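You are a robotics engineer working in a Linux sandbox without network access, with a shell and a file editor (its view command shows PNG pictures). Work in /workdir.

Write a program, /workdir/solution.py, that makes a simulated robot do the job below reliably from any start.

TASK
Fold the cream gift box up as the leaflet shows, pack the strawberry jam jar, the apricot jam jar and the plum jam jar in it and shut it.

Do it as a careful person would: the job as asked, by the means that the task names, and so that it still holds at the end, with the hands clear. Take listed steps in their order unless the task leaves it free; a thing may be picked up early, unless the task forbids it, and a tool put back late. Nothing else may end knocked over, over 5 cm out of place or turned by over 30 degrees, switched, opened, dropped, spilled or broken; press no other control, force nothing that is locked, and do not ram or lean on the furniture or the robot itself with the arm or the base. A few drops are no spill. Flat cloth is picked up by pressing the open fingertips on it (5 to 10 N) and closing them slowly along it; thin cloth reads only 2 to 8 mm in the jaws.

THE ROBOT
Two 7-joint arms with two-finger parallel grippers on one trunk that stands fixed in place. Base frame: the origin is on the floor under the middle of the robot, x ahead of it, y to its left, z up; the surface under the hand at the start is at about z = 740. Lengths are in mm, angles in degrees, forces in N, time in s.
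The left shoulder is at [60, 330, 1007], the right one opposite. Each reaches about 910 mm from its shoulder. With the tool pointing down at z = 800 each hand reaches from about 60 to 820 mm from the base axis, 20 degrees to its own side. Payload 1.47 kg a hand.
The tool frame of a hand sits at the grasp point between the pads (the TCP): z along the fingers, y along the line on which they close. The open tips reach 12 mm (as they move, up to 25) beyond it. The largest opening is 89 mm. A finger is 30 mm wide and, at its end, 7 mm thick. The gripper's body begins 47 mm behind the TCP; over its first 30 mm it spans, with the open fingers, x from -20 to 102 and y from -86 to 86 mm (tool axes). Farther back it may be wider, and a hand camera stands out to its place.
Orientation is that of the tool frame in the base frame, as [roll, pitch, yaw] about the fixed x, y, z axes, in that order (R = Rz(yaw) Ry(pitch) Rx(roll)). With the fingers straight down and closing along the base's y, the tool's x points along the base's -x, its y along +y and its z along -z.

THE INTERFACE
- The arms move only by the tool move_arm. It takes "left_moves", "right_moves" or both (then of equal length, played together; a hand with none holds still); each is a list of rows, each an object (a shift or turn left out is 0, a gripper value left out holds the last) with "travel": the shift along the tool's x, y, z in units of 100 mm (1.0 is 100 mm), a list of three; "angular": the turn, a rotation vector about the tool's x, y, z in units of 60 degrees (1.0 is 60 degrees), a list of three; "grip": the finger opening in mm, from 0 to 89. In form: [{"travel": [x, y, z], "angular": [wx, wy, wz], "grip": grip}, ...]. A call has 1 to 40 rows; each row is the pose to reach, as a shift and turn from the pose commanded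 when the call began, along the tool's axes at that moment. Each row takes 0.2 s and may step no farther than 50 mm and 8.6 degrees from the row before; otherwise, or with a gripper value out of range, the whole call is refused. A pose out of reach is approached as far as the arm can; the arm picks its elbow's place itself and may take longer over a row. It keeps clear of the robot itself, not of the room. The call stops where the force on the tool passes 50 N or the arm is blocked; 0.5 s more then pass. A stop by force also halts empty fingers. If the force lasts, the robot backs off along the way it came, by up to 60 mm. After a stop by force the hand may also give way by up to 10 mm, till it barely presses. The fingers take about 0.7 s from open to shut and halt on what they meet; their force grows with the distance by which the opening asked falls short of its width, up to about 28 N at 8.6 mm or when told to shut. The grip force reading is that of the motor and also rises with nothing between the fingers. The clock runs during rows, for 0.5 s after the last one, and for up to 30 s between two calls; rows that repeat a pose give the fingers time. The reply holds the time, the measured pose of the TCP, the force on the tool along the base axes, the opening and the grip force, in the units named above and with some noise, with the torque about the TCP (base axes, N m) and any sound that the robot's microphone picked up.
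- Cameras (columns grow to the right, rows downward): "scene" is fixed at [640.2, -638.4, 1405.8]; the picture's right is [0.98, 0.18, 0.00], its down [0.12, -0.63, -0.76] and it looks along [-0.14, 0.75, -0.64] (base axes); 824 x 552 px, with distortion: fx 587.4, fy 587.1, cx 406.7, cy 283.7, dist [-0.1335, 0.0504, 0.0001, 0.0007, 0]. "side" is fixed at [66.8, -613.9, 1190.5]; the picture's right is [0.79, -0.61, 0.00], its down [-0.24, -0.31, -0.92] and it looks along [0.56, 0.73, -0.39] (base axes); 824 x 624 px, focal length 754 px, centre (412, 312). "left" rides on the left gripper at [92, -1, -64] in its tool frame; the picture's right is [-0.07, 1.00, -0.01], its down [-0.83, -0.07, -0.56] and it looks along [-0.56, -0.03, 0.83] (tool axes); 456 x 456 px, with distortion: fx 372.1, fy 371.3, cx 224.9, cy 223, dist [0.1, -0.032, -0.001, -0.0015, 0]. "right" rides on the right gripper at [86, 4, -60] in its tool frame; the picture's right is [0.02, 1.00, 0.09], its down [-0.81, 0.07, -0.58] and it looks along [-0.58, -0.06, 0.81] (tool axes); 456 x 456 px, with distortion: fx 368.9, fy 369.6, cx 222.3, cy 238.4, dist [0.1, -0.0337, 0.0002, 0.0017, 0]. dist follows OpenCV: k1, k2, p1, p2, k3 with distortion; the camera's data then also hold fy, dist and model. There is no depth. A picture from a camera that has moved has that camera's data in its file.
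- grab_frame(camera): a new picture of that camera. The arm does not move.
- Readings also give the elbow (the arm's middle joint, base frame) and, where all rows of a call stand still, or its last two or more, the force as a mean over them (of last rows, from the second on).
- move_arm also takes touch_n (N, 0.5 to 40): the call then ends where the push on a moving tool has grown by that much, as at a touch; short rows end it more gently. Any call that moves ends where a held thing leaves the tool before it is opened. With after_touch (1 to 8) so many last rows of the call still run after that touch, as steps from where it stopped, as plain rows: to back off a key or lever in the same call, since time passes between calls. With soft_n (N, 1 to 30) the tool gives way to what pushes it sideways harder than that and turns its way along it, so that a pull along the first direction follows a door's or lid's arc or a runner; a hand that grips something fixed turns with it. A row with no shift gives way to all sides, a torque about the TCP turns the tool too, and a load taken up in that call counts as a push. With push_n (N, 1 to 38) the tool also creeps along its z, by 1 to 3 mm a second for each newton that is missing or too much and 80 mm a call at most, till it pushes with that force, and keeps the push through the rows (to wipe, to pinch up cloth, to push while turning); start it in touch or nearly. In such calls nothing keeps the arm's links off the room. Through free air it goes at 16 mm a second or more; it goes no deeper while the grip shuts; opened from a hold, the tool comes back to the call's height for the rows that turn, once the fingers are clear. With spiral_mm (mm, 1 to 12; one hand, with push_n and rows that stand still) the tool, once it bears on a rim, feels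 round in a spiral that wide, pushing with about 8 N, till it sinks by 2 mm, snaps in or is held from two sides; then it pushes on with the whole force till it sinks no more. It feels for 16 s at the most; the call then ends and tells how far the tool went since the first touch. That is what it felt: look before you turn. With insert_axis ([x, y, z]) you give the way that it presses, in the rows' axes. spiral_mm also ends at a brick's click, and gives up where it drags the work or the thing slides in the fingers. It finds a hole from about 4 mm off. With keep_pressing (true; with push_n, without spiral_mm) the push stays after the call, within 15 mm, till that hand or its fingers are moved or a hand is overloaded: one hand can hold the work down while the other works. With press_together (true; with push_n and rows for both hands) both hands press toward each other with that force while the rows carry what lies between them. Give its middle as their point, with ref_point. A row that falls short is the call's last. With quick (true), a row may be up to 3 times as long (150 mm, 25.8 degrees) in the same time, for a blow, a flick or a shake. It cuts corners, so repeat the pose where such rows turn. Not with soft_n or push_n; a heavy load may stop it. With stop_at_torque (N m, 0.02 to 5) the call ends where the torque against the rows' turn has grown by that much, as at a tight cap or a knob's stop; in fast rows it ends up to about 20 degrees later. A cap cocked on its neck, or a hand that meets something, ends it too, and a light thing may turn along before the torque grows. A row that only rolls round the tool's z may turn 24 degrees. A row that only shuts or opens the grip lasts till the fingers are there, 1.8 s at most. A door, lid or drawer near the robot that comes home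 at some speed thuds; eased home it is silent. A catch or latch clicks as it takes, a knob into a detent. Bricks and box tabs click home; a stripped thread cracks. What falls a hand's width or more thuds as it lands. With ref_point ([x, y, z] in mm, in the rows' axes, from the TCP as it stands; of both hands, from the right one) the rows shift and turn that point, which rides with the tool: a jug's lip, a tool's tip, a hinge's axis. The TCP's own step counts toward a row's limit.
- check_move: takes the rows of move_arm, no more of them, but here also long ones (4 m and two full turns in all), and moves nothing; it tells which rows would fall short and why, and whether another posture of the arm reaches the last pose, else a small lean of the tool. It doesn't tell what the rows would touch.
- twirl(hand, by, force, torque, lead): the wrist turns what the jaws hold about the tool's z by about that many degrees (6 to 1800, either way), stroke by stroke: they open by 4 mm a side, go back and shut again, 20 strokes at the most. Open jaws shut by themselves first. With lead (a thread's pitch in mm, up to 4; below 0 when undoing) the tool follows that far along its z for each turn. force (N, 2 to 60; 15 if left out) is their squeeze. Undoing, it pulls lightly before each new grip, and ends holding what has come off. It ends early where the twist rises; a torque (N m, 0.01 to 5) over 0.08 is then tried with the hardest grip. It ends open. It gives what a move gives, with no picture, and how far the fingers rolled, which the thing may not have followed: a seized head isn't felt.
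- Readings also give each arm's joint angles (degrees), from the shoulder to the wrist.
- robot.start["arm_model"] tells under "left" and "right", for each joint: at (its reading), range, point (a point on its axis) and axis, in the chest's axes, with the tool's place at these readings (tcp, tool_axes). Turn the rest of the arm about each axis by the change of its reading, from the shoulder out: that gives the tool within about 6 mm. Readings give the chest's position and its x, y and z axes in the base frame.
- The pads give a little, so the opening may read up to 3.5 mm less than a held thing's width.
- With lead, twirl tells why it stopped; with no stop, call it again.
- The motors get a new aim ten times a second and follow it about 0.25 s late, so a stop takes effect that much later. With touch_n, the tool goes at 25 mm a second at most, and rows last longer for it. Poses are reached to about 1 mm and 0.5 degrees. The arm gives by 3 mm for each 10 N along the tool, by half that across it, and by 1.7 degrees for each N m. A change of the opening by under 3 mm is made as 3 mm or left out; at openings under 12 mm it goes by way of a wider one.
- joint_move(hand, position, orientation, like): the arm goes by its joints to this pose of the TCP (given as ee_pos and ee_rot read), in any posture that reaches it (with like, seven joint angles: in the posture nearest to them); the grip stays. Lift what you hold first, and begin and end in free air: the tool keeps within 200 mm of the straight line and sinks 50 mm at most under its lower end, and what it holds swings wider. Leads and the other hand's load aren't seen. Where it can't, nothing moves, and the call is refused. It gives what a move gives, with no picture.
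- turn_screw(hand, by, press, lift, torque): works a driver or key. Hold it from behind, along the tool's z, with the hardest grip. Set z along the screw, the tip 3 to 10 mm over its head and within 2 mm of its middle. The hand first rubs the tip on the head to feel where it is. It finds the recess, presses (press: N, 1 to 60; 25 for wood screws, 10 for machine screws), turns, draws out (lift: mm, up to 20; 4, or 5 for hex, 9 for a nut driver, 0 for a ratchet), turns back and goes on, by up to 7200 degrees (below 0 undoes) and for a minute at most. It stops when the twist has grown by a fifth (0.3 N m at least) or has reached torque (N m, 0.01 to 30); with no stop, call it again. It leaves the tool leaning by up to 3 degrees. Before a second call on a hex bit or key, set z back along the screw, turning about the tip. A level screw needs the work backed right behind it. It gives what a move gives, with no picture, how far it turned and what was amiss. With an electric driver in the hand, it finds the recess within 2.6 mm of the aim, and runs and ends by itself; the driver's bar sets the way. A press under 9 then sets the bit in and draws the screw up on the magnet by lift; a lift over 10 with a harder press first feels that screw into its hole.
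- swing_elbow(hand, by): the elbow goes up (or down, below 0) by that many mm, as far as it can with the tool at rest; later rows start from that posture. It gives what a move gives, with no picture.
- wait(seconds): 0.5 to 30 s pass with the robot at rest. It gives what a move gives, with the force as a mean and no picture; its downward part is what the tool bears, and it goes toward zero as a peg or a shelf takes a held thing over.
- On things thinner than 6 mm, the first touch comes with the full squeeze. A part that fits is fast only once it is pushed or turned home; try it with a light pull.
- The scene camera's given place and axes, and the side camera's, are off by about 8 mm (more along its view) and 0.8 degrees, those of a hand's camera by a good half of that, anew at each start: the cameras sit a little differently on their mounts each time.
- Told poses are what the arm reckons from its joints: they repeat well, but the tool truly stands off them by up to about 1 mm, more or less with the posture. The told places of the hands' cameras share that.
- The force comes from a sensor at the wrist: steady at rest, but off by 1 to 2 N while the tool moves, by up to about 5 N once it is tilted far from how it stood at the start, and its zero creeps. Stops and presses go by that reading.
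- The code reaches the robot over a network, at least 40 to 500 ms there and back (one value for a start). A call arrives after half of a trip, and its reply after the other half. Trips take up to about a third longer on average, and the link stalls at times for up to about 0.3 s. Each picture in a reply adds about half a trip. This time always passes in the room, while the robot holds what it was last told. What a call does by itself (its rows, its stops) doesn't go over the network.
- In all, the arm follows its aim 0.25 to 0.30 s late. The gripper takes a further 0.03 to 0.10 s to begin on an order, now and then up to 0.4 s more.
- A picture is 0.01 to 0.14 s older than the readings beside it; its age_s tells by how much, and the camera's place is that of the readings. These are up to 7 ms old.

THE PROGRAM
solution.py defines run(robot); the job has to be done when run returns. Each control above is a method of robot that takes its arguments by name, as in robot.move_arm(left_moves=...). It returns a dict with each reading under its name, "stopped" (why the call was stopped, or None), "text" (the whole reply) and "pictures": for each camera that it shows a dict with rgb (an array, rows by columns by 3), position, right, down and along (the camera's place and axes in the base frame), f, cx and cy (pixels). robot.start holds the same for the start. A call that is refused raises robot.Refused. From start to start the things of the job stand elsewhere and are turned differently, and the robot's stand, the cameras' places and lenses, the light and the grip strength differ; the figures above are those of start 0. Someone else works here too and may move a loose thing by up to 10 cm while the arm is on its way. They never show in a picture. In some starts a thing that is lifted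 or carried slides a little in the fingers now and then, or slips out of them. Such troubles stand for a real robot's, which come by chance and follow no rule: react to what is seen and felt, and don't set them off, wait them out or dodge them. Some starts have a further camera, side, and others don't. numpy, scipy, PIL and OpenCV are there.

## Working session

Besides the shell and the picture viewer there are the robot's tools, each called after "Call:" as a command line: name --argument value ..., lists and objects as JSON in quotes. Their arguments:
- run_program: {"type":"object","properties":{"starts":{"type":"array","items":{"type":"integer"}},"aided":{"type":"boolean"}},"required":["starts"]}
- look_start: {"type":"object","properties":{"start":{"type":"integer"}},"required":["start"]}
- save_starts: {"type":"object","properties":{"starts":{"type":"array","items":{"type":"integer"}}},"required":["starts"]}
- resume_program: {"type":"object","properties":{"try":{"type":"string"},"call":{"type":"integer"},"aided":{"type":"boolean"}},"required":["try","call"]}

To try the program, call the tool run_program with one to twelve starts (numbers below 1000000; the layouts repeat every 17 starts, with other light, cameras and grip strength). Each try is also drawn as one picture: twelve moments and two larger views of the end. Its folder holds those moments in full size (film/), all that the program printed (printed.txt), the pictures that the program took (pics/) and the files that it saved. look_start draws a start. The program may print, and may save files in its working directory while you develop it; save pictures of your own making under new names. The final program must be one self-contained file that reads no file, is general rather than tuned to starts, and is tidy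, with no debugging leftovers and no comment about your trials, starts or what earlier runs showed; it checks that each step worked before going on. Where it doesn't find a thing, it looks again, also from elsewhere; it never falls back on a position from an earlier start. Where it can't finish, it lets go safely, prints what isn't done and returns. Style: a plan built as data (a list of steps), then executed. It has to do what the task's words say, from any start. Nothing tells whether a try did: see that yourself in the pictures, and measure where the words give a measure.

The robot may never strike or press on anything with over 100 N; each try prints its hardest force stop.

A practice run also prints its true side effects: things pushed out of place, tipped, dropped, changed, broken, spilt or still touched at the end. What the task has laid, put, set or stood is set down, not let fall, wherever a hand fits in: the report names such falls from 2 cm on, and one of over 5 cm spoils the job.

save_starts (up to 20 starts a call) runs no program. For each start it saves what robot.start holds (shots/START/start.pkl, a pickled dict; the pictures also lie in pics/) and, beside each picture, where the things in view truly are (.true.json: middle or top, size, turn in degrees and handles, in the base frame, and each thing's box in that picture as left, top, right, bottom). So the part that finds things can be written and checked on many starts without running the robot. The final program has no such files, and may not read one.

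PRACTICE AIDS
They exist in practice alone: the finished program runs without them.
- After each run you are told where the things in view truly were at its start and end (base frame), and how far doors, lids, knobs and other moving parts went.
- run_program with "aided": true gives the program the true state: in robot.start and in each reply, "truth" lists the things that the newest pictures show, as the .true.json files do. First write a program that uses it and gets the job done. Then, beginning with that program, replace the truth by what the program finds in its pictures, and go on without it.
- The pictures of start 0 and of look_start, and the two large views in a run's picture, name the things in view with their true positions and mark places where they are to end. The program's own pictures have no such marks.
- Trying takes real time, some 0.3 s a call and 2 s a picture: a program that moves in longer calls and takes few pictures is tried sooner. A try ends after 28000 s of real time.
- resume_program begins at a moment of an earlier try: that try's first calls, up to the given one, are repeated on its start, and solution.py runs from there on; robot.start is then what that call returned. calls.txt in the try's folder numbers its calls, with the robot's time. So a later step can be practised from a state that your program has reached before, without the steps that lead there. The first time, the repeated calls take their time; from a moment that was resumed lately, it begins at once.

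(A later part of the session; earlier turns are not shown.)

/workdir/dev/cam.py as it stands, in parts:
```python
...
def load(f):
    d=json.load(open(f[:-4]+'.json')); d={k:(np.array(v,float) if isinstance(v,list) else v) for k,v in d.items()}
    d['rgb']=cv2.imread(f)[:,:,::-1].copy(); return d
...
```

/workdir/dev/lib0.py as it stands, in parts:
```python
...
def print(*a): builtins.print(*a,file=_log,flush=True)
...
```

```bash
cd /workdir && cat dev/prim.py
```

```text
class Fail(Exception): pass
HAND={1:'right',-1:'left'}
MX=np.diag([-1.,1,1])
MY=np.diag([1.,-1,1])
class Side:
    """right-hand recipes, mirrored for the left hand"""
    def __init__(s,b,B,sg): s.b,s.B,s.sg,s.h=b,B,sg,HAND[sg]
    def W(s,p,R,g=0,off=(0,0,0)):
        if s.sg<0: p=MX@A(*p); R=MX@R@MY; off=MY@A(*off)
        return s.B.W(p,R,g,off)
    def tip(s,off=(0,0,0)):
        return s.B.tip(s.b,s.h,A(*off)*[1,s.sg,1])*[s.sg,1,1]
    def F(s): return s.B.F(s.b,s.h)*[s.sg,1,1]
    def go(s,w,tag=None,**kw):
        ok=s.b.go(**{s.h:[s.W(*x) for x in w]},**kw)
        if tag is not None: st(s.b,s.B,tag)
        if not ok and 'touch_n' not in kw: print(s.b.last['text'][-300:]); raise SystemExit
        if any('out of reach' in k for k in s.b.last): print(s.b.last['text'][-300:]); raise SystemExit
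        return ok
    def fly(s,*x): fly(s.b,**{s.h:[s.W(*x)]},step=70,turn=20,quick=True)
    def rel(s,d,g=None,**kw):
        p,R=s.b.cmd[s.h]; s.b.go(**{s.h:[(p+s.B.R@(A(*d)*[s.sg,1,1]),None,g)]},**kw)
    def hold(s,x,y,g=70,n=18,R=None,hi=60):
        R=down(0) if R is None else R
        if hi: s.fly((x,y,hi),R,g)
        s.go([((x,y,7),R,g)])
        s.go([((x,y,-3),R,g)],step=1.5,touch_n=2.5)
        press(s.b,s.h,n); st(s.b,s.B,'hold')
    def kink(s,edge,az,path,R,N=7,hi=40):
        """edge: xy of the edge, az: outward; path (in, up) of the edge"""
        o=dirn(az); e=A(*edge,0); P=lambda i,u:(e+o*(16-i)+A(0,0,u),R)
        if hi: s.fly(*P(-7,hi))
        s.go([P(-7,3.5)])
        s.go([P(-7,-4)],step=1.2,touch_n=2); z0=s.tip()[2]-.2; f0=s.F()
        pre=N/2.2
        for k in range(3):
            s.go([P(pre,z0)],step=3,hold=1,tag='pre'); f=(s.F()-f0)@o
            if abs(f-N)<1.8: break
            pre+=(N-f)/2.2
        i0=pre-N/2.2
        s.go([P(i0+i,z0+u) for i,u in path(N/2.2)],step=7,hold=1,tag='kinked')
        i,u=path(N/2.2)[-1]
        s.go([P(-12,u)],step=12,tag='free')
def arc(L,top):
    return lambda pre:[(L+4-(L+4-pre)*cosd(a)+2.5*sind(a),(L+4-pre)*sind(a)+2.5*(cosd(a)-1)) for a in np.linspace(0,top,8)[1:]]
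def sidepath(pre): return [(pre+.6,10),(pre+3,21),(pre+6.5,32),(pre+11.5,42),(pre+21,52)]
def truebox(b):
    t=b.T['cream gift box']; return Box((*t['centre'][:2],t['foot_top_z'][0]),t['yaw'])
def about(p,R,c,axis,a):
    Q=rot(axis,a); return A(*c)+Q@(A(*p)-A(*c)),Q@R
FR=down(-90)
def prof(a,L,d):
    """leading fingertip corner (out, up) for a flap of length L at angle a"""
    if a<=90: return L*cosd(a)+1.5*sind(a), max(5,1.5+L*sind(a)-d)
    return (L-d)*cosd(a)+1.5*sind(a), 1.5+(L-d)*sind(a)-1.5*cosd(a)
def reloc(b,B):
    t=b.T['cream gift box']; ys=[t['yaw']]
    for k,o in (('front wall',180),('back wall',0),('right outer wall',90),('left outer wall',-90),('lid',0)):
        if k in b.T and b.T[k]['n']==t['n']:
            a=b.T[k]['axis']; y=np.degrees(np.arctan2(a[1],a[0]))+o; ys.append(t['yaw']+(y-t['yaw']+180)%360-180)
    B.o[:2]=t['centre'][:2]; B.R=rot([0,0,1],np.mean(ys)); print('   reloc',B.o,np.array(ys))
def raise_by_ear(S,y,top=70,e=55):
    R=rot([0,1,0],90-e)@lean(down(90*y),90*y,30)
    d=A(cosd(e),0,sind(e)); n=A(sind(e),0,-cosd(e))
    p=A(90,78*y,1.5)+d*24
    g=44; off=lambda g:(0,y*g/2,0)
    S.fly((150,78*y,45),R,g,off(g))
    S.go([((143,78*y,12),R,g,off(g)),((130,78*y,13),R,g,off(g)),(p+n*2,R,g,off(g))]+[(p+n*2,R,gg,off(gg)) for gg in (34,24,14,6)]+[(p,R,0)],step=12,hold=3,tag='pinch')
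    Q=lambda a:about(p,R,(0,56.5*y,1.5),[y,0,0],a)
    S.go([Q(a) for a in range(5,top+1,5)],hold=1,tag='raise')
    p1,R1=Q(top/2)
    S.go([Q(a) for a in np.linspace(top,top/2,5)[1:]]+[(p1,R1,30)]*3+[(p1-R1[:,2]*50,R1,30)],tag='let go')
def unhold(S,up=25):
    p,R=S.b.cmd[S.h]
    S.b.go(**{S.h:[(p+A(0,0,up),R,None)]},step=20,hold=1); S.b.sync(S.h)
def chain(o,psi,r):
    t=o+psi/2; u=o+psi
    return A(93.3+58*cosd(o)+7*cosd(t)+r*cosd(u)+1.5*sind(u),1.5+58*sind(o)+7*sind(t)+r*sind(u)-1.5*cosd(u))
def lift_side(S):
    g=24; o=(0,-g/2,0); Y=-2
    P=lambda x,z:((x,Y,z),lean(FR,0,40),g,o)
    S.fly(*P(226,40))
    AR=lambda a,r=104:P(93.3+r*cosd(a),1.5+r*sind(a))
    S.go([P(224,6.5),P(212,6.5),P(200,7)]+[AR(a) for a in range(10,101,10)],step=20,tag='lifted')
    S.go([AR(a) for a in (85,70,55)]+[AR(50,150)],step=30,tag='back')
def crush(S,w,n=33):
    S.go(w,step=4,tag='pre crush')
    p,R=S.b.cmd[S.h]; d=SH[S.h]-p; d[2]=0
    S.b.go(**{S.h:[(p+unit(d)*3,None,None)]},step=.8,hold=5,push_n=n); st(S.b,S.B,'crush')
def press_ears(S):
    R=down(0); P=lambda y,z:((91,0,z),R,2*y-10)
    S.fly(*P(42,90))
    S.go([P(42,62)])
    S.go([P(41,57),P(33,54),P(26,50),P(24,48.5)],step=2,hold=1,tag='ears down')
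    S.go([P(26,56),P(26,90)],step=15,hold=2,tag='ears free')
def hold_ears(S,X=95):
    R=down(0); P=lambda g,z:((X,-2,z),R,g)
    S.fly(*P(60,90))
    S.go([P(60,64)])
    for g,z in ((57,60),(48,56),(40,53),(32,50),(28,47)):
        S.go([P(g,z)],step=1.5,hold=1,tag=f'ears down {g} {z}')
    press(S.b,S.h,14); st(S.b,S.B,'hold ears')
def pull_lid(S):
    o=(16,0,0); g=0
    P=lambda a:((0,56.5+prof(a,218,25)[0],prof(a,218,25)[1]),lean(FR,-90,np.interp(a,[30,70,90,110],[15,0,0,-15])),50,o)
    Q=lambda a,r=53,g=0:((0,56.5+r*cosd(a)+1.5*sind(a),1.5+r*sind(a)-1.5*cosd(a)),lean(FR,90,np.interp(a,[122,137,160],[25,18,10])),g,o)
    S.fly((0,255,165),lean(FR,-90,20),50,o)
    S.go([((0,268,85),lean(FR,-90,15),50,o)]+[P(a) for a in range(30,111,10)],step=40,tag=110)
    S.go([Q(118,130,30),Q(120,80),Q(122),Q(130),Q(140)],step=20,tag=140)
    for a in range(148,190,5):
        S.go([Q(a)],step=3,hold=2,tag=a)
        if np.linalg.norm(S.F())>40 or S.tip(o)[2]<13: break
    S.go([Q(150),Q(135),Q(125,55),Q(115,130),P(100),P(85),((0,72,235),FR,50,o)],hold=2,tag='rel')
def push_front(S,x=-30):
    o=(-16,0,0)
    d=lambda a:np.interp(a,[40,90,130],[9,7,8]); P=lambda a:((x,-56.5-prof(a,58,d(a))[0],prof(a,58,d(a))[1]),lean(FR,-90,np.interp(a,[90,130],[0,20])),0,o)
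    S.fly((x,-120,90),FR,0,o)
    S.go([((x,-112,30),FR,0,o)]+[P(a) for a in range(40,91,10)],step=15,tag=90)
    S.go([P(a) for a in range(100,141,10)],step=15,tag=140)
    for a in range(148,190,5):
        S.go([P(a)],step=3,hold=2,tag=a)
        if np.linalg.norm(S.F())>40 or S.tip(o)[2]<13: break
    S.go([P(a) for a in range(150,74,-15)]+[((x,-80,75),FR,0,o)],hold=2,tag='rel')
def fold_ear(S,y):
    R=lean(FR,0,42); R2=lean(R,-90,14) if y>0 else R
    P=lambda x,v,z=14,R=R:((x,y*(57.5-v),z),R,0)
    S.fly(*P(185,-60,40))
    S.go([P(160,-60),P(113,-60)],step=25,tag='behind')
    S.go([P(116,-50),P(126,-34),P(131,-16),P(129,0),P(123,13),P(113,24,15),P(97,32,17,R2),P(80,41,18,R2),P(64,38,18,R2),P(59,29,18,R2)],step=14,hold=1,tag='ear top')
    S.go([P(62,38,22,R2),P(66,40,78,R2),P(170,40,78)],step=25,tag='ear rel')
def enter(S):
    R=down(0)
    S.fly((60,-65,85),R,30)
    S.go([((60,-4,85),R,30)],step=25,tag='lid back')
    S.hold(60,-4,30,n=22,hi=0)
def side(S):
    b,B=S.b,S.B
    reloc(b,B); fold_ear(S,-1); reloc(b,B); fold_ear(S,1)
    S.rel((40,0,0)); reloc(b,B)
    S.kink((212,0),0,sidepath,down(0)); S.rel((0,0,10))
    reloc(b,B); lift_side(S); reloc(b,B); roll(S)
def roll(S):
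    g=56; Y=-4
    P=lambda x,z,g=g:((x,Y,z),down(np.interp(x,[90,200],[-90,-115])),g,(0,g/2+5,0))
    AR=lambda a,r=102:P(93.3+r*cosd(a),1.5+r*sind(a),np.interp(a,[45,85],[16,g]))
    S.fly(*P(205,120,16))
    S.go([P(205,68,16)]+[AR(a) for a in range(42,93,10)]+[P(*chain(87,30,45))],step=20,tag='up')
    S.go([P(*chain(85,a,45)) for a in (45,60,75,90)],step=7,tag='over')
    I=lambda xi,z,xo:(((xi+xo)/2,Y,z),FR,xo-xi)
    if not S.go([I(51,61,104),I(52,53,102),I(53,46,100),I(57,33,98),I(60,25,98),I(63,17,98)],step=4,hold=1,tag='in',touch_n=15): raise SystemExit
    S.go([I(67,16,97),I(71,16.5,96),I(75,17,95.5),I(79,17.5,95),I(83,18,95),((89.8,Y,18),FR,0)],step=1,hold=4,tag='squeeze'); print(S.b.last[S.h+'_grip_width'],S.b.last[S.h+'_grasp_force'])
    S.go([((89.8,Y,18),FR,24)]*3+[((89.8,Y,80),FR,24)],hold=1,tag='done')
def seat(S):
    S.go([((88,-4,75),FR,0)],hold=2)
    S.go([((86,-4,66),FR,0),((86,-4,55),FR,0)],step=2,hold=1,tag='seat')
    S.go([((86,-4,75),FR,0)],tag='seated')
def pack(S,name,xy):
    b,B,h=S.b,S.B,S.h; t=b.T[name]; c=A(*t['centre'][:2],t['foot_top_z'][1]-13); D=t['size'][0]
    d=SH[h]-c; az=np.degrees(np.arctan2(d[1],d[0]))+45*(-S.sg)
    R=lean(down(az),az,20); T=lambda up,g:(c+A(0,0,up)-R[:,2]*(tipz(D)-3),R,g)
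    fly(b,**{h:[T(95,D+20)]},step=70,turn=20,quick=True)
    b.go(**{h:[T(25,D+20),T(0,D+20)]},step=25); b.go(**{h:[T(0,0)]}); b.go(**{h:[T(90,0)]}); b.show('lifted')
    z=c[2]-B.o[2]+3; R2=B.R@lean(FR,-90,20)
    U=lambda up,g,dy=0:(B.o+B.R@A(xy[0],xy[1]+dy,z+up)-R2[:,2]*(tipz(D)-3),R2,g)
    fly(b,**{h:[(B.o+B.R@A(200*S.sg,-25,z+105),R2,0),U(80,0,-15)]})
    b.go(**{h:[U(50,0),U(8,0)]},step=25); b.go(**{h:[U(-4,0)]},step=2,touch_n=2); b.show('down')
    p,R,_=U(0,0); b.go(**{h:[(None,None,D+5)]},hold=1); b.go(**{h:[U(25,D+5),U(80,D+5,-15)]},step=25); b.go(**{h:[(B.o+B.R@A(200*S.sg,-25,z+105),R2,D+5)]}); st(b,B,'packed')
def two_link(al,ph,rho):
    C=A(57.5-109.7*sind(al),59.3+109.7*cosd(al)); u=al+ph
    return C+rho*A(-sind(u),cosd(u))+1.5*A(cosd(u),sind(u))
def fold_wing(S):
    R=lean(down(0),0,55); z=128
    def P(x,y,yb=0):
        g=max(0,yb-y); return ((x,y,z),R,g,(-16,g/2,0))
    S.fly(*P(200,95))
    AR=lambda a,r,yb:P(82.5+r*cosd(a),57.5-r*sind(a),yb)
    S.go([P(150,95),P(114,95),P(114,75),P(114,58),P(110,46),P(101,34,50),P(88,25,64),AR(100,35,66)],step=12,tag='wing 100')
    S.go([AR(120,35,65),AR(140,34,63),AR(160,33,61),P(50,52,60)],step=6,hold=2,tag='wing flat')
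    S.go([AR(150,33,62),AR(120,35,66),AR(95,40,68),P(82,0,70),P(90,-2,70),P(190,-2,70)],step=15,tag='wing rel')
def pinch_side(S):
    R=lean(FR,-90,30)
    S.fly((170,-30,85),R,26)
    S.go([((90,-20,85),R,26),((89.8,-8,50),R,26),((89.8,-8,30),R,26)])
    S.go([((89.8,-8,30),R,0)]); S.rel((0,0,-2),step=1,hold=1); st(S.b,S.B,'pinched')
def unpinch(S):
    S.rel((0,0,2),26,hold=3); S.rel((0,-12,55)); S.rel((120,-20,0))
def both(SS,w,tag=None,**kw):
    b=SS[0].b; ok=b.go(**{S.h:[S.W(*x) for x in w] for S in SS},**kw)
    if tag is not None: st(b,SS[0].B,tag)
    if not ok or any('out of reach' in k for k in b.last): print(b.last['text'][-300:]); raise SystemExit
def fly2(SS,*x): fly(SS[0].b,**{S.h:[S.W(*x)] for S in SS},step=70,turn=20,quick=True)
def wings(SS,y=54):
    R=lean(down(180),0,22); p=A(116,y,128)
    fly2(SS,(150,y,200),R,30)
    both(SS,[(p,R,30)]); both(SS,[(p,R,0)],tag='pinched')
    Q=lambda a:about(p,R,(82,y,0),[0,0,-1],a)
    both(SS,[Q(a) for a in range(8,97,8)],tag='turned')
    p1,R1=Q(50)
    both(SS,[Q(a) for a in range(90,49,-8)]+[(p1,R1,30)]*3+[(p1-R1[:,2]*45,R1,30)],tag='let go')
    R=lean(down(180),0,55); z=126
    def P(x,yf,yb=0):
        g=max(0,yb-yf); return ((x,yf,z),R,g,(16,-g/2,0))
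    AR=lambda a,r,yb:P(82.5+r*cosd(a),y+2-r*sind(a),yb)
    fly2(SS,*P(150,25,70))
    both(SS,[P(125,27,70),AR(50,38,68),AR(75,37,68),AR(100,35,66)],step=10,tag='100')
    both(SS,[AR(120,35,65),AR(140,34,63),AR(160,33,61),P(50,52,60)],step=6,hold=2,tag='flat')
    both(SS,[AR(150,33,62),AR(120,35,66),AR(95,40,68),P(110,14,70),P(190,14,70)],step=15,tag='wing rel')
def kink_flap(S,al=3):
    R=down(-90-20); P=lambda y,z:((0,y,z),R,0)
    y0=two_link(al,0,51)[0]
    S.fly((100,-10,245),R,0)
    S.go([P(y0,235),P(y0,224)]); S.go([P(y0,210)],step=1.5,touch_n=2,tag='touch'); dz=S.tip()[2]-two_link(al,0,51)[1]
    E=lambda a,ph:P(*(two_link(a,ph,51)+A(0,dz)))
    S.go([E(al+3,15),E(al+6,30),E(al+8,45)],step=5,tag='45')
    S.go([E(al+10,60),E(al+12,75),E(al+13,88)],step=7,tag='88')
    S.go([E(al+10,70),E(al+7,50)]); S.rel((0,0,30)); st(S.b,S.B,'rel')
def backstop(S,x=55):
    R=lean(down(42),42,50)
    S.fly((150,95,90),R,0)
    S.go([((x+20,95,45),R,0),((x,85,37),R,0)])
    S.go([((x,64,37),R,0)],step=3,tag='backstop')
def close_lid(S,x=0,cam=180):
    def V(al,ph,clear=0,rho=32,a=34):
        f=two_link(al,ph,rho); k=two_link(al,0,-a)+clear*A(cosd(al),sind(al)); d=k-f
        lam=np.degrees(np.arctan2(d[1],d[0])); g=np.linalg.norm(d)
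        if lam<-18: lam,g=-18,52
        return ((x,f[0],f[1]),lean(down(cam),-90,lam),g,(0,g/2*(-1 if cam else 1),0))
    p,R,g,o=V(0,46,rho=29)
    S.fly((x,p[1],230),R,g,o)
    S.go([V(0,48,rho=29),V(8,60,rho=30),V(18,72,rho=31),V(32,84)],step=10,tag='32/84')
    for al,ph,c in ((42,94,-1),(52,106,-1),(58,115,-1),(64,118,-1),(70,115,-1),(74,106,0)):
        S.go([V(al,ph,c)],step=5,hold=1,tag=f'{al}/{ph}')
    K=lambda al,lam,g:((x,*two_link(al,0,-34)),lean(down(cam),-90,lam),g,(0,g/2*(1 if cam else -1),0))
    for a in ((76,20,48),(80,6,48),(86,-5,48),(91,-8,48)): S.go([K(*a)],step=4,hold=1,tag=a)
    S.rel((0,0,40),step=10,hold=3); st(S.b,S.B,'let go')
```

```bash
cd /workdir && cat dev/lib0.py; echo ------; cat dev/e4.py; echo -----; cat dev/mk.sh dev/log.sh dev/cam.py dev/mont.py dev/s1.py
```

```text
import pickle, time
import numpy as np, cv2
from scipy.spatial.transform import Rotation as Rot
np.set_printoptions(precision=1, suppress=True, linewidth=200)
import builtins
_log=open('log.txt','w')
def print(*a): builtins.print(*a,file=_log,flush=True)
A = lambda *v: np.array(v, float)
def unit(v):
    v = np.asarray(v, float); return v / np.linalg.norm(v)
def rot(axis, deg): return Rot.from_rotvec(unit(axis) * np.radians(deg)).as_matrix()
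def frame(z, x):
    z = unit(z); x = np.asarray(x, float); x = unit(x - z * (x @ z))
    return np.column_stack([x, np.cross(z, x), z])
def ang(Ra, Rb): return np.degrees(Rot.from_matrix(Ra.T @ Rb).magnitude())
H = ('left', 'right')
class Bot:
    def __init__(s, robot):
        s.r = robot; s.last = robot.start; s.cmd = {}; s.grip = {}; s.T = {}; s.n = 0
        for h in H: s.sync(h); s.grip[h] = s.last[h + '_grip_width']
        s.note(robot.start)
    nn = 0
    def note(s, rep):
        s.nn += 1
        if 'left_ee_pos' in rep: open('states.txt','a').write(repr({k:v for k,v in rep.items() if k not in ('text','pictures','arm_model')})+'\n')
        for t in (rep.get('truth') or []) if not isinstance(rep.get('truth'), dict) else rep['truth']['things']:
            s.T[t['name'].replace('cream gift box ', '')] = dict(t, n=s.nn)
    def pose(s, h):
        return np.array(s.last[h + '_ee_pos'], float), Rot.from_euler('xyz', s.last[h + '_ee_rot'], degrees=True).as_matrix()
    def sync(s, h): s.cmd[h] = s.pose(h)
    def force(s, h): return np.array(s.last[h + '_force'])
    def go(s, left=None, right=None, step=40, turn=8, hold=0, **kw):
        """each a list of (p,R,grip); equal lengths"""
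        paths = {h: w for h, w in (('left', left), ('right', right)) if w}
        cur = {h: (*s.cmd[h], s.grip[h]) for h in paths}; rows = {h: [] for h in paths}
        for i in range(max(map(len, paths.values()))):
            tg = {}
            for h, w in paths.items():
                p, R, g = w[min(i, len(w) - 1)]
                tg[h] = (cur[h][0] if p is None else np.asarray(p, float), cur[h][1] if R is None else R, cur[h][2] if g is None else g)
            n = max(max(1, int(np.ceil(np.linalg.norm(tg[h][0] - cur[h][0]) / step)), int(np.ceil(ang(tg[h][1], cur[h][1]) / turn))) for h in paths)
            for h in paths:
                rv = Rot.from_matrix(cur[h][1].T @ tg[h][1]).as_rotvec()
                for k in range(1, n + 1):
                    t = k / n
                    rows[h].append((cur[h][0] * (1 - t) + tg[h][0] * t, cur[h][1] @ Rot.from_rotvec(rv * t).as_matrix(), cur[h][2] * (1 - t) + tg[h][2] * t))
            cur = tg
        for h in rows: rows[h] += [rows[h][-1]] * hold
        N = len(next(iter(rows.values())))
        nxt = 0
        while nxt < N:
            a = nxt; nxt += 40
            args = {}
            for h in rows:
                p0, R0 = s.cmd[h]
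                args[h + '_moves'] = [dict(travel=(R0.T @ (p - p0) / 100).tolist(), angular=(Rot.from_matrix(R0.T @ R).as_rotvec(degrees=True) / 60).tolist(), grip=float(np.clip(g, 0, 89))) for p, R, g in rows[h][a:a + 40]]
            s.last = s.r.move_arm(**args, **kw); s.n += 1; s.note(s.last)
            for h in rows:
                p, R, g = rows[h][min(a + 39, N - 1)]; s.cmd[h] = (p, R); s.grip[h] = g
            if s.last['stopped'] or 'push_n' in kw or 'soft_n' in kw:
                if s.last['stopped']: print('  STOP', s.last['stopped'][:70])
                for h in rows: s.sync(h)
                if s.last['stopped'] and 'held thing left' in s.last['stopped']:
                    import re
                    nxt = min(N-1, a + int(re.search(r'row (\d+)', s.last['stopped']).group(1)) - 1); continue
                if s.last['stopped']: return False
        return True
    def show(s, tag=''):
        print(f"[{s.n}] t={s.last['time']} {tag}", *[f"| {h[0]} p{s.pose(h)[0]} e{s.pose(h)[0]-s.cmd[h][0]} {ang(s.pose(h)[1], s.cmd[h][1]):.1f} F{s.force(h)} g{s.last[h+'_grip_width']}" for h in H])
    def jm(s, h, p, R, like=None):
        kw = {} if like is None else dict(like=list(map(float, like)))
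        s.last = s.r.joint_move(hand=h, position=list(map(float, p)), orientation=Rot.from_matrix(R).as_euler('xyz', degrees=True).tolist(), **kw); s.n += 1
        s.sync(h)
    def pic(s, cam):
        rep = s.r.grab_frame(camera=cam); s.n += 1; s.note(rep)
        return rep['pictures'][cam]
    def angles(s):
        return ' '.join(f"{''.join(w[0] for w in k.split())}={t['now']:.0f}" for k, t in sorted(s.T.items()) if 'now' in t and abs(t['now']) > .5 and t['n']==s.nn)+' @%d,%d,%d/%d/%d'%(*s.T['cream gift box']['centre'],s.T['cream gift box']['yaw'],s.T['cream gift box']['tilt'])
def dirn(az): return A(np.cos(np.radians(az)),np.sin(np.radians(az)),0)
def down(az): return frame([0,0,-1],dirn(az))
def lean(R, az, deg):
    """lean the hand's body toward azimuth az"""
    return rot(dirn(az+90),deg)@R
def tipz(g): return -30+np.sqrt(55**2-(g/2-9)**2)
class Box:
    def __init__(s,o,yaw): s.o=np.array(o,float); s.R=rot([0,0,1],yaw)
    def W(s,p,R,g=0,off=(0,0,0)):
        Rw=s.R@R
        return (s.o+s.R@np.array(p,float)-Rw@(A(*off)+A(0,0,tipz(g))),Rw,g)
    def tip(s,b,h,off=(0,0,0)):
        p,R=b.pose(h); return s.R.T@(p+R@(A(*off)+A(0,0,tipz(b.last[h+'_grip_width'])))-s.o)
    def F(s,b,h): return s.R.T@np.array(b.last.get(h+'_mean force',b.last[h+'_force']))
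def extra(b):
    for k,v in b.last.items():
        if not k.startswith(('left_','right_','chest','text','time','truth','pictures','stopped','arm_model')) and 'joints allow' not in k and v: print('   !!',k,v)
def st(b,B,tag=''):
    print(f"[{b.n}] {b.last['time']} {tag}",*[f"|{h[0]} {B.tip(b,h)} F{np.array2string(B.F(b,h),precision=2)}" for h in H],b.angles()); extra(b)
def wait(b,t): b.last=b.r.wait(seconds=t); b.n+=1; b.note(b.last)
sind=lambda a:np.sin(np.radians(a)); cosd=lambda a:np.cos(np.radians(a))
SH={'left':A(60,330,1007),'right':A(60,-330,1007)}
def press(b,h,n):
    p,R=b.cmd[h]; d=SH[h]-p; d[2]=0
    b.go(**{h:[(p+unit(d)*.15*n,None,None)]},step=.15*n/4+.01,hold=4,push_n=n,keep_pressing=True)
def _rod(a,t):
    K=np.array([[0,-a[2],a[1]],[a[2],0,-a[0]],[-a[1],a[0],0]]); return np.eye(3)+np.sin(t)*K+(1-np.cos(t))*K@K
class Kin:
    def __init__(s,start,h):
        m=start['arm_model'][h]; c=np.array(start['chest position'])
        s.at=np.array(m['at']); s.pt=np.array(m['point'])+c; s.ax=np.array([unit(a) for a in m['axis']])
        s.tcp=np.array(m['tcp'])+c; s.R0=Rot.from_euler('xyz',start[h+'_ee_rot'],degrees=True).as_matrix(); s.rng=np.array(m['range'])
    def fk(s,q):
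        R=np.eye(3); t=np.zeros(3); P=[]; X=[]
        for i in range(7):
            P.append(R@s.pt[i]+t); X.append(R@s.ax[i])
            Ri=_rod(s.ax[i],np.radians(q[i]-s.at[i])); t=t+R@(s.pt[i]-Ri@s.pt[i]); R=R@Ri
        return R@s.tcp+t,R@s.R0,np.array(P),np.array(X)
    def ik(s,p,R):
        w=p-247*R[:,2]-s.pt[0]; az=np.degrees(np.arctan2(w[1],w[0]))
        q=A(az*s.ax[0][2],10,0,100,0,70,0); J6=[0,1,3,4,5]
        for it in range(60):
            t,Rq,P,X=s.fk(q)
            e=np.r_[p-t,300*np.cross(Rq[:,2],R[:,2])]
            if np.linalg.norm(e)<.05: break
            J=np.vstack([np.cross(X,t-P).T,300*(X-np.outer(X@Rq[:,2],Rq[:,2])).T])[:,J6]
            d=np.degrees(np.linalg.solve(J.T@J+100*np.eye(5),J.T@e)); q[J6]+=d*min(1,20/np.abs(d).max())
        q[6]=np.degrees(np.arctan2(np.cross(Rq[:,0],R[:,0])@X[6],Rq[:,0]@R[:,0]))
        return q,np.linalg.norm(e)
def route(b,h,tg,n=None):
    """waypoints to tg which keep the wrist in range"""
    K=KIN[h]
    p0,R0=b.cmd[h]; p1,R1,g=tg
    ax=np.cross(R0[:,2],R1[:,2]); sw=Rot.from_rotvec(ax/(np.linalg.norm(ax)+1e-12)*np.arctan2(np.linalg.norm(ax),R0[:,2]@R1[:,2]))
    D=(sw.as_matrix()@R0).T@R1; spin=np.degrees(np.arctan2(D[1,0],D[0,0]))
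    q1,e=K.ik(p1,R1); sg=np.sign(K.ax[6]@K.R0[:,2]); want=(q1[6]-b.last[h+'_joint angles'][6])*sg
    spin+=360*np.round((want-spin)/360)
    if e>1 or abs(q1[6])>160: print('   ?? route',h,q1,e)
    return [(p0+(p1-p0)*t,Rot.from_rotvec(sw.as_rotvec()*t).as_matrix()@R0@rot([0,0,1],spin*t),b.grip[h]+(g-b.grip[h])*t) for t in np.arange(1,4)/3]
def fly(b,left=None,right=None,**kw):
    w={h:route(b,h,t[0])+list(t[1:]) for h,t in (('left',left),('right',right)) if t}
    ok=b.go(**w,**kw)
    for h in w:
        e=np.linalg.norm(b.pose(h)[0]-w[h][-1][0])
        if e>15 or not ok: print('FAILED',e,b.last['text'][-300:]); raise SystemExit
        if e>1.8: print('   resync',h,e); b.sync(h)
KIN={h:Kin({'arm_model': {'left': {'at': [21.19, -22.15, -12.26, 126.41, -4.76, 75.3, -168.95], 'range': [[-175.0, 175.0], [-116.0, 118.0], [-175.0, 175.0], [-3.0, 181.0], [-175.0, 175.0], [-95.0, 178.0], [-175.0, 175.0]], 'point': [[60.0, 330.0, 0.0], [60.0, 330.0, 0.0], [-43.0, 369.9, 271.4], [5.3, 363.1, 290.7], [351.0, 302.4, 278.7], [351.0, 302.4, 278.7], [425.7, 287.9, 181.7]], 'axis': [[0.0, 0.0, -1.0], [0.3614, 0.9324, 0.0], [0.3515, -0.1362, -0.9262], [0.1697, 0.9822, -0.0801], [-0.9496, 0.1847, 0.2533], [0.191, 0.9816, 0.0002], [-0.0005, -0.0001, 1.0]], 'slides': [False, False, False, False, False, False, False], 'tcp': [425.7, 287.9, 31.9], 'tool_axes': [[-1.0, -0.0006, -0.0005], [-0.0006, 1.0, 0.0001], [0.0005, 0.0001, -1.0]]}, 'right': {'at': [55.76, -9.97, -26.68, 119.45, -4.76, 69.55, -148.9], 'range': [[-175.0, 175.0], [-116.0, 118.0], [-175.0, 175.0], [-3.0, 181.0], [-175.0, 175.0], [-95.0, 178.0], [-175.0, 175.0]], 'point': [[60.0, -330.0, 0.0], [60.0, -330.0, 0.0], [31.4, -372.0, 288.6], [76.9, -347.0, 296.7], [378.2, -172.9, 249.4], [378.2, -172.9, 249.4], [443.2, -133.6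, 152.4]], 'axis': [[0.0, 0.0, 1.0], [-0.8267, 0.5627, 0.0], [-0.0975, -0.1432, 0.9849], [-0.4899, 0.8683, 0.0778], [0.8023, 0.4839, -0.3494], [-0.5164, 0.8563, 0.0001], [0.0, 0.0001, -1.0]], 'slides': [False, False, False, False, False, False, False], 'tcp': [443.2, -133.6, 2.6], 'tool_axes': [[-1.0, 0.0001, 0.0], [0.0001, 1.0, 0.0001], [0.0, 0.0001, -1.0]]}}, 'chest position': [0.1, -0.1, 1007.0], 'left_ee_rot': [-180.0, 0.0, -180.0], 'right_ee_rot': [180.0, 0.0, -180.0]},h) for h in H}
------
def run(robot):
    b = Bot(robot); B=Box((449,-71.3,740),-92.3); R=Side(b,B,1); L=Side(b,B,-1)
    R.fly((200,0,200),down(90),0)
    L.fly((150,0,200),down(0),70)
    L.hold(50,0,60,n=20)
    for y in (1,-1):
        reloc(b,B); R.kink((140,78*y),0,arc(50,45),down(0))
        R.rel((0,0,20))
        reloc(b,B); raise_by_ear(R,y,85 if y<0 else 65)
        R.rel((50,0,20))
    unhold(L,50); L.hold(194,0,85,n=28,hi=50)
    R.rel((20,0,130)); reloc(b,B)
    pull_lid(R)
    R.fly((0,-60,235),FR,0); reloc(b,B)
    push_front(R)
    R.fly((150,-60,100),FR,0)
    unhold(L,70); reloc(b,B); L.hold(64,0,60,n=20,hi=70)
    reloc(b,B); fold_ear(R,-1); fold_ear(R,1)
    R.rel((40,0,40)); reloc(b,B)
    R.kink((212,0),0,sidepath,down(180))
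    reloc(b,B); roll(R)
-----
cd /workdir; cat dev/lib0.py dev/prim.py dev/$1.py > solution.py; python3 -m py_compile solution.py
cd /workdir; d=$(ls -d runs/* | tail -${1:-1} | head -1); echo $d; date; cat $(find $d -name log.txt) | grep -v "changed by as\|reloc\|held thing" | sed -E 's/ [a-z]+=-?1\b//g; s/ +/ /g; s/ (bw|fw|[lr](be|fe|iw|ow|wt))=(8[5-9]|9[0-5])\b//g' | cut -c1-220; tail -5 $d/printed.txt; tail -1 $d/calls.txt
import json, cv2, numpy as np
def load(f):
    d=json.load(open(f[:-4]+'.json')); d={k:(np.array(v,float) if isinstance(v,list) else v) for k,v in d.items()}
    d['rgb']=cv2.imread(f)[:,:,::-1].copy(); return d
def project(c,P):
    d=np.asarray(P,float)-c['position']; z=d@c['along']; x=d@c['right']/z; y=d@c['down']/z
    k1,k2,p1,p2,k3=c.get('dist',np.zeros(5)); r=x*x+y*y; k=1+r*(k1+r*(k2+r*k3))
    return np.stack([c['f']*(x*k+2*p1*x*y+p2*(r+2*x*x))+c['cx'], c.get('fy',c['f'])*(y*k+p1*(r+2*y*y)+2*p2*x*y)+c['cy']],-1)
def rect(c,o,u,v,ur,vr,s,grid=10):
    U,V=np.meshgrid(np.arange(ur[0],ur[1],1/s),np.arange(vr[1],vr[0],-1/s))
    px=project(c,o+U[...,None]*u+V[...,None]*v).astype(np.float32)
    im=cv2.remap(c['rgb'][:,:,::-1].copy(),px[...,0],px[...,1],cv2.INTER_CUBIC)
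    if grid:
        ov=im.copy()
        for a in range(int(np.ceil(ur[0]/grid))*grid,ur[1],grid):
            x=int((a-ur[0])*s); cv2.line(ov,(x,0),(x,9999),(255,0,0) if a%50 else (0,0,255),1)
        for a in range(int(np.ceil(vr[0]/grid))*grid,vr[1],grid):
            y=int((vr[1]-a)*s); cv2.line(ov,(0,y),(9999,y),(255,0,0) if a%50 else (0,0,255),1)
        im=cv2.addWeighted(im,.7,ov,.3,0)
        for a in range(int(np.ceil(ur[0]/grid))*grid,ur[1],grid): cv2.putText(im,str(a),(int((a-ur[0])*s)-8,12),0,.4,(255,255,255),1)
        for a in range(int(np.ceil(vr[0]/grid))*grid,vr[1],grid): cv2.putText(im,str(a),(0,int((vr[1]-a)*s)+4),0,.4,(255,255,255),1)
    return im
import sys, cv2, numpy as np
# mont.py out cols scale files...
out, cols, sc = sys.argv[1], int(sys.argv[2]), float(sys.argv[3])
ims=[]
for f in sys.argv[4:]:
    crop=None
    if ':' in f: f,c=f.split(':'); crop=list(map(int,c.split(',')))
    im=cv2.imread(f)
    if crop: im=im[crop[1]:crop[3],crop[0]:crop[2]]
    im=cv2.resize(im,None,fx=sc,fy=sc,interpolation=cv2.INTER_CUBIC if sc>1 else cv2.INTER_AREA)
    cv2.putText(im,f.split('/')[-1][:-4],(3,14),0,.5,(0,255,255),1); ims.append(im)
h=max(i.shape[0] for i in ims); w=max(i.shape[1] for i in ims)
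rows=-(-len(ims)//cols); M=np.zeros((rows*h,cols*w,3),np.uint8)
for k,i in enumerate(ims): M[k//cols*h:k//cols*h+i.shape[0],k%cols*w:k%cols*w+i.shape[1]]=i
cv2.imwrite('/workdir/dev/v/'+out+'.png',M)

import pickle
def run(robot):
    rig=Rig(robot,robot.start); log=[]
    def pic(c):
        if c not in robot.start['pictures']: return
        r=robot.grab_frame(camera=c); log.append((c,{k:v for k,v in r.items() if k not in('pictures','text')}))
    for i,(x,y,az) in enumerate(((340,200,180),(470,190,90),(480,190,0),(330,330,-90))):
        rig.travel({h:Pose(vec(x,-SIGN[h]*y,1060),down(az*SIGN[h]),89) for h in HANDS})
        for c in HANDS: pic(c)
    pic('scene'); pic('side')
    pickle.dump(log,open('shots.pkl','wb'))
```

View /workdir/start0/pics/000_scene.png

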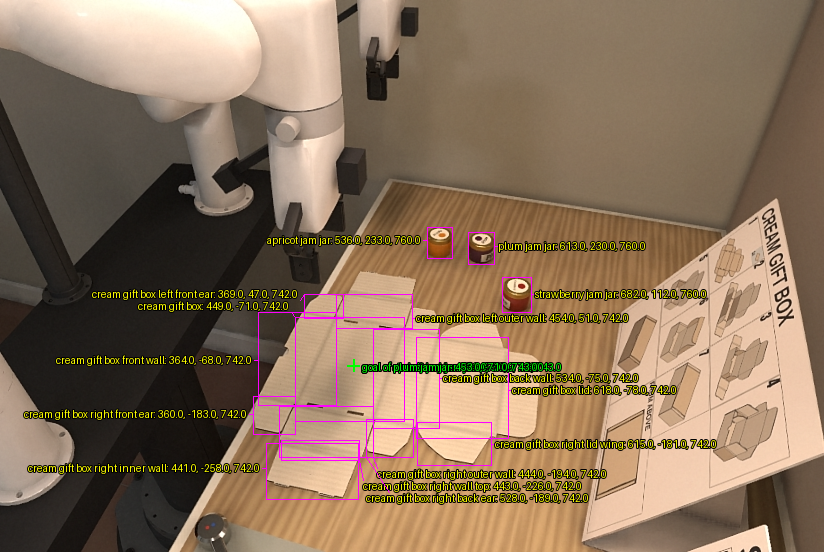

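```bash
cd /workdir && ls runs/046_start1 runs/046_start1/pics shots/1 shots/1/pics && python3 - <<'E'
import pickle
s=pickle.load(open('runs/046_start1/shots.pkl','rb'))
print(len(s)); 
import pprint
for t in s[-2][1]['truth']: print(t)
E
python3 dev/mont.py lay 4 0.5 $(for i in $(seq 0 16); do echo shots/$i/pics/*scene.png; done)
```

```text
runs/046_start1:
calls.txt
film
film.png
pics
printed.txt
shots.pkl
solution.py

runs/046_start1/pics:
000_left.json
000_left.png
000_right.json
000_right.png
000_scene.json
000_scene.png
000_side.json
000_side.png
002_left.json
002_left.png
003_right.json
003_right.png
006_left.json
006_left.png
007_right.json
007_right.png
009_left.json
009_left.png
010_right.json
010_right.png
013_left.json
013_left.png
014_right.json
014_right.png
015_scene.json
015_scene.png
016_side.json
016_side.png

shots/1:
pics
start.pkl

shots/1/pics:
000_left.json
000_left.png
000_left.true.json
000_right.json
000_right.png
000_right.true.json
000_scene.json
000_scene.png
000_scene.true.json
000_side.json
000_side.png
000_side.true.json
10
{'name': 'cream gift box', 'centre': [474.0, -67.0, 737.0], 'size': [186.0, 113.0, 3.0], 'yaw': -167.0, 'tilt': 0, 'foot_top_z': [735.0, 738.0]}
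{'name': 'strawberry jam jar', 'centre': [620.0, 97.0, 754.0], 'size': [41.0, 41.0, 37.0], 'yaw': -87.0, 'tilt': 0, 'foot_top_z': [735.0, 772.0]}
{'name': 'cream gift box inside', 'top': [475.0, -71.0, 738.0], 'size': [142.0, 86.0], 'yaw': -167.0}
{'name': 'apricot jam jar', 'centre': [505.0, 171.0, 754.0], 'size': [41.0, 41.0, 37.0], 'yaw': 65.0, 'tilt': 0, 'foot_top_z': [735.0, 772.0]}
{'name': 'plum jam jar', 'centre': [455.0, 208.0, 754.0], 'size': [41.0, 41.0, 37.0], 'yaw': -17.0, 'tilt': 0, 'foot_top_z': [735.0, 772.0]}
{'name': 'mixer handle', 'centre': [340.0, -451.0, 752.0], 'size': [40.0, 105.0, 32.0], 'yaw': 31.0, 'tilt': 0, 'foot_top_z': [736.0, 768.0]}
{'name': 'cream gift box right lid wing', 'centre': [411.0, -257.0, 737.0], 'handles': [[395.0, -273.0, 737.0]], 'moves': 'turns', 'axis': [-0.22, 0.97, 0.0], 'pivot': [432.0, -249.0, 737.0], 'now': 0.0, 'shut_open': [90.0, 0.0]}
{'name': 'thrust ring', 'centre': [430.0, -432.0, 740.0], 'size': [34.0, 34.0, 9.0], 'yaw': -153.0, 'tilt': 0, 'foot_top_z': [736.0, 744.0]}
{'name': 'new cartridge', 'centre': [513.0, -393.0, 774.0], 'size': [34.0, 37.0, 77.0], 'yaw': -44.0, 'tilt': 0, 'foot_top_z': [736.0, 813.0]}
{'name': 'cream gift box right back ear', 'centre': [381.0, -175.0, 737.0], 'handles': [[361.0, -176.0, 737.0]], 'moves': 'turns', 'axis': [-0.22, 0.97, 0.0], 'pivot': [406.0, -172.0, 737.0], 'now': -0.0, 'shut_open': [90.0, 0.0]}
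{'name': 'cream gift box tuck flap', 'centre': [530.0, -311.0, 737.0], 'handles': [[534.0, -328.0, 737.0]], 'moves': 'turns', 'axis': [-0.97, -0.22, 0.0], 'pivot': [524.0, -286.0, 737.0], 'now': 0.0, 'shut_open': [90.0, 0.0]}
{'name': 'cream gift box lid', 'centre': [512.0, -233.0, 737.0], 'moves': 'turns', 'axis': [-0.97, -0.22, 0.0], 'pivot': [500.0, -179.0, 737.0], 'now': -0.0, 'shut_open': [90.0, 0.0]}
{'name': 'cartridge', 'centre': [574.0, -356.0, 774.0], 'size': [34.0, 37.0, 77.0], 'yaw': -99.0, 'tilt': 0, 'foot_top_z': [736.0, 813.0]}
{'name': 'cream gift box right inner wall', 'centre': [292.0, -109.0, 737.0], 'handles': [[272.0, -114.0, 737.0]], 'moves': 'turns', 'axis': [-0.22, 0.97, 0.0], 'pivot': [320.0, -103.0, 737.0], 'now': -0.0, 'shut_open': [90.0, 0.0]}
{'name': 'cream gift box right wall top', 'centre': [323.0, -102.0, 737.0], 'moves': 'turns', 'axis': [-0.22, 0.97, 0.0], 'pivot': [326.0, -101.0, 737.0], 'now': -0.0, 'shut_open': [90.0, 0.0]}
{'name': 'cream gift box right outer wall', 'centre': [354.0, -95.0, 737.0], 'moves': 'turns', 'axis': [-0.22, 0.97, 0.0], 'pivot': [383.0, -88.0, 737.0], 'now': -0.0, 'shut_open': [90.0, 0.0]}
```

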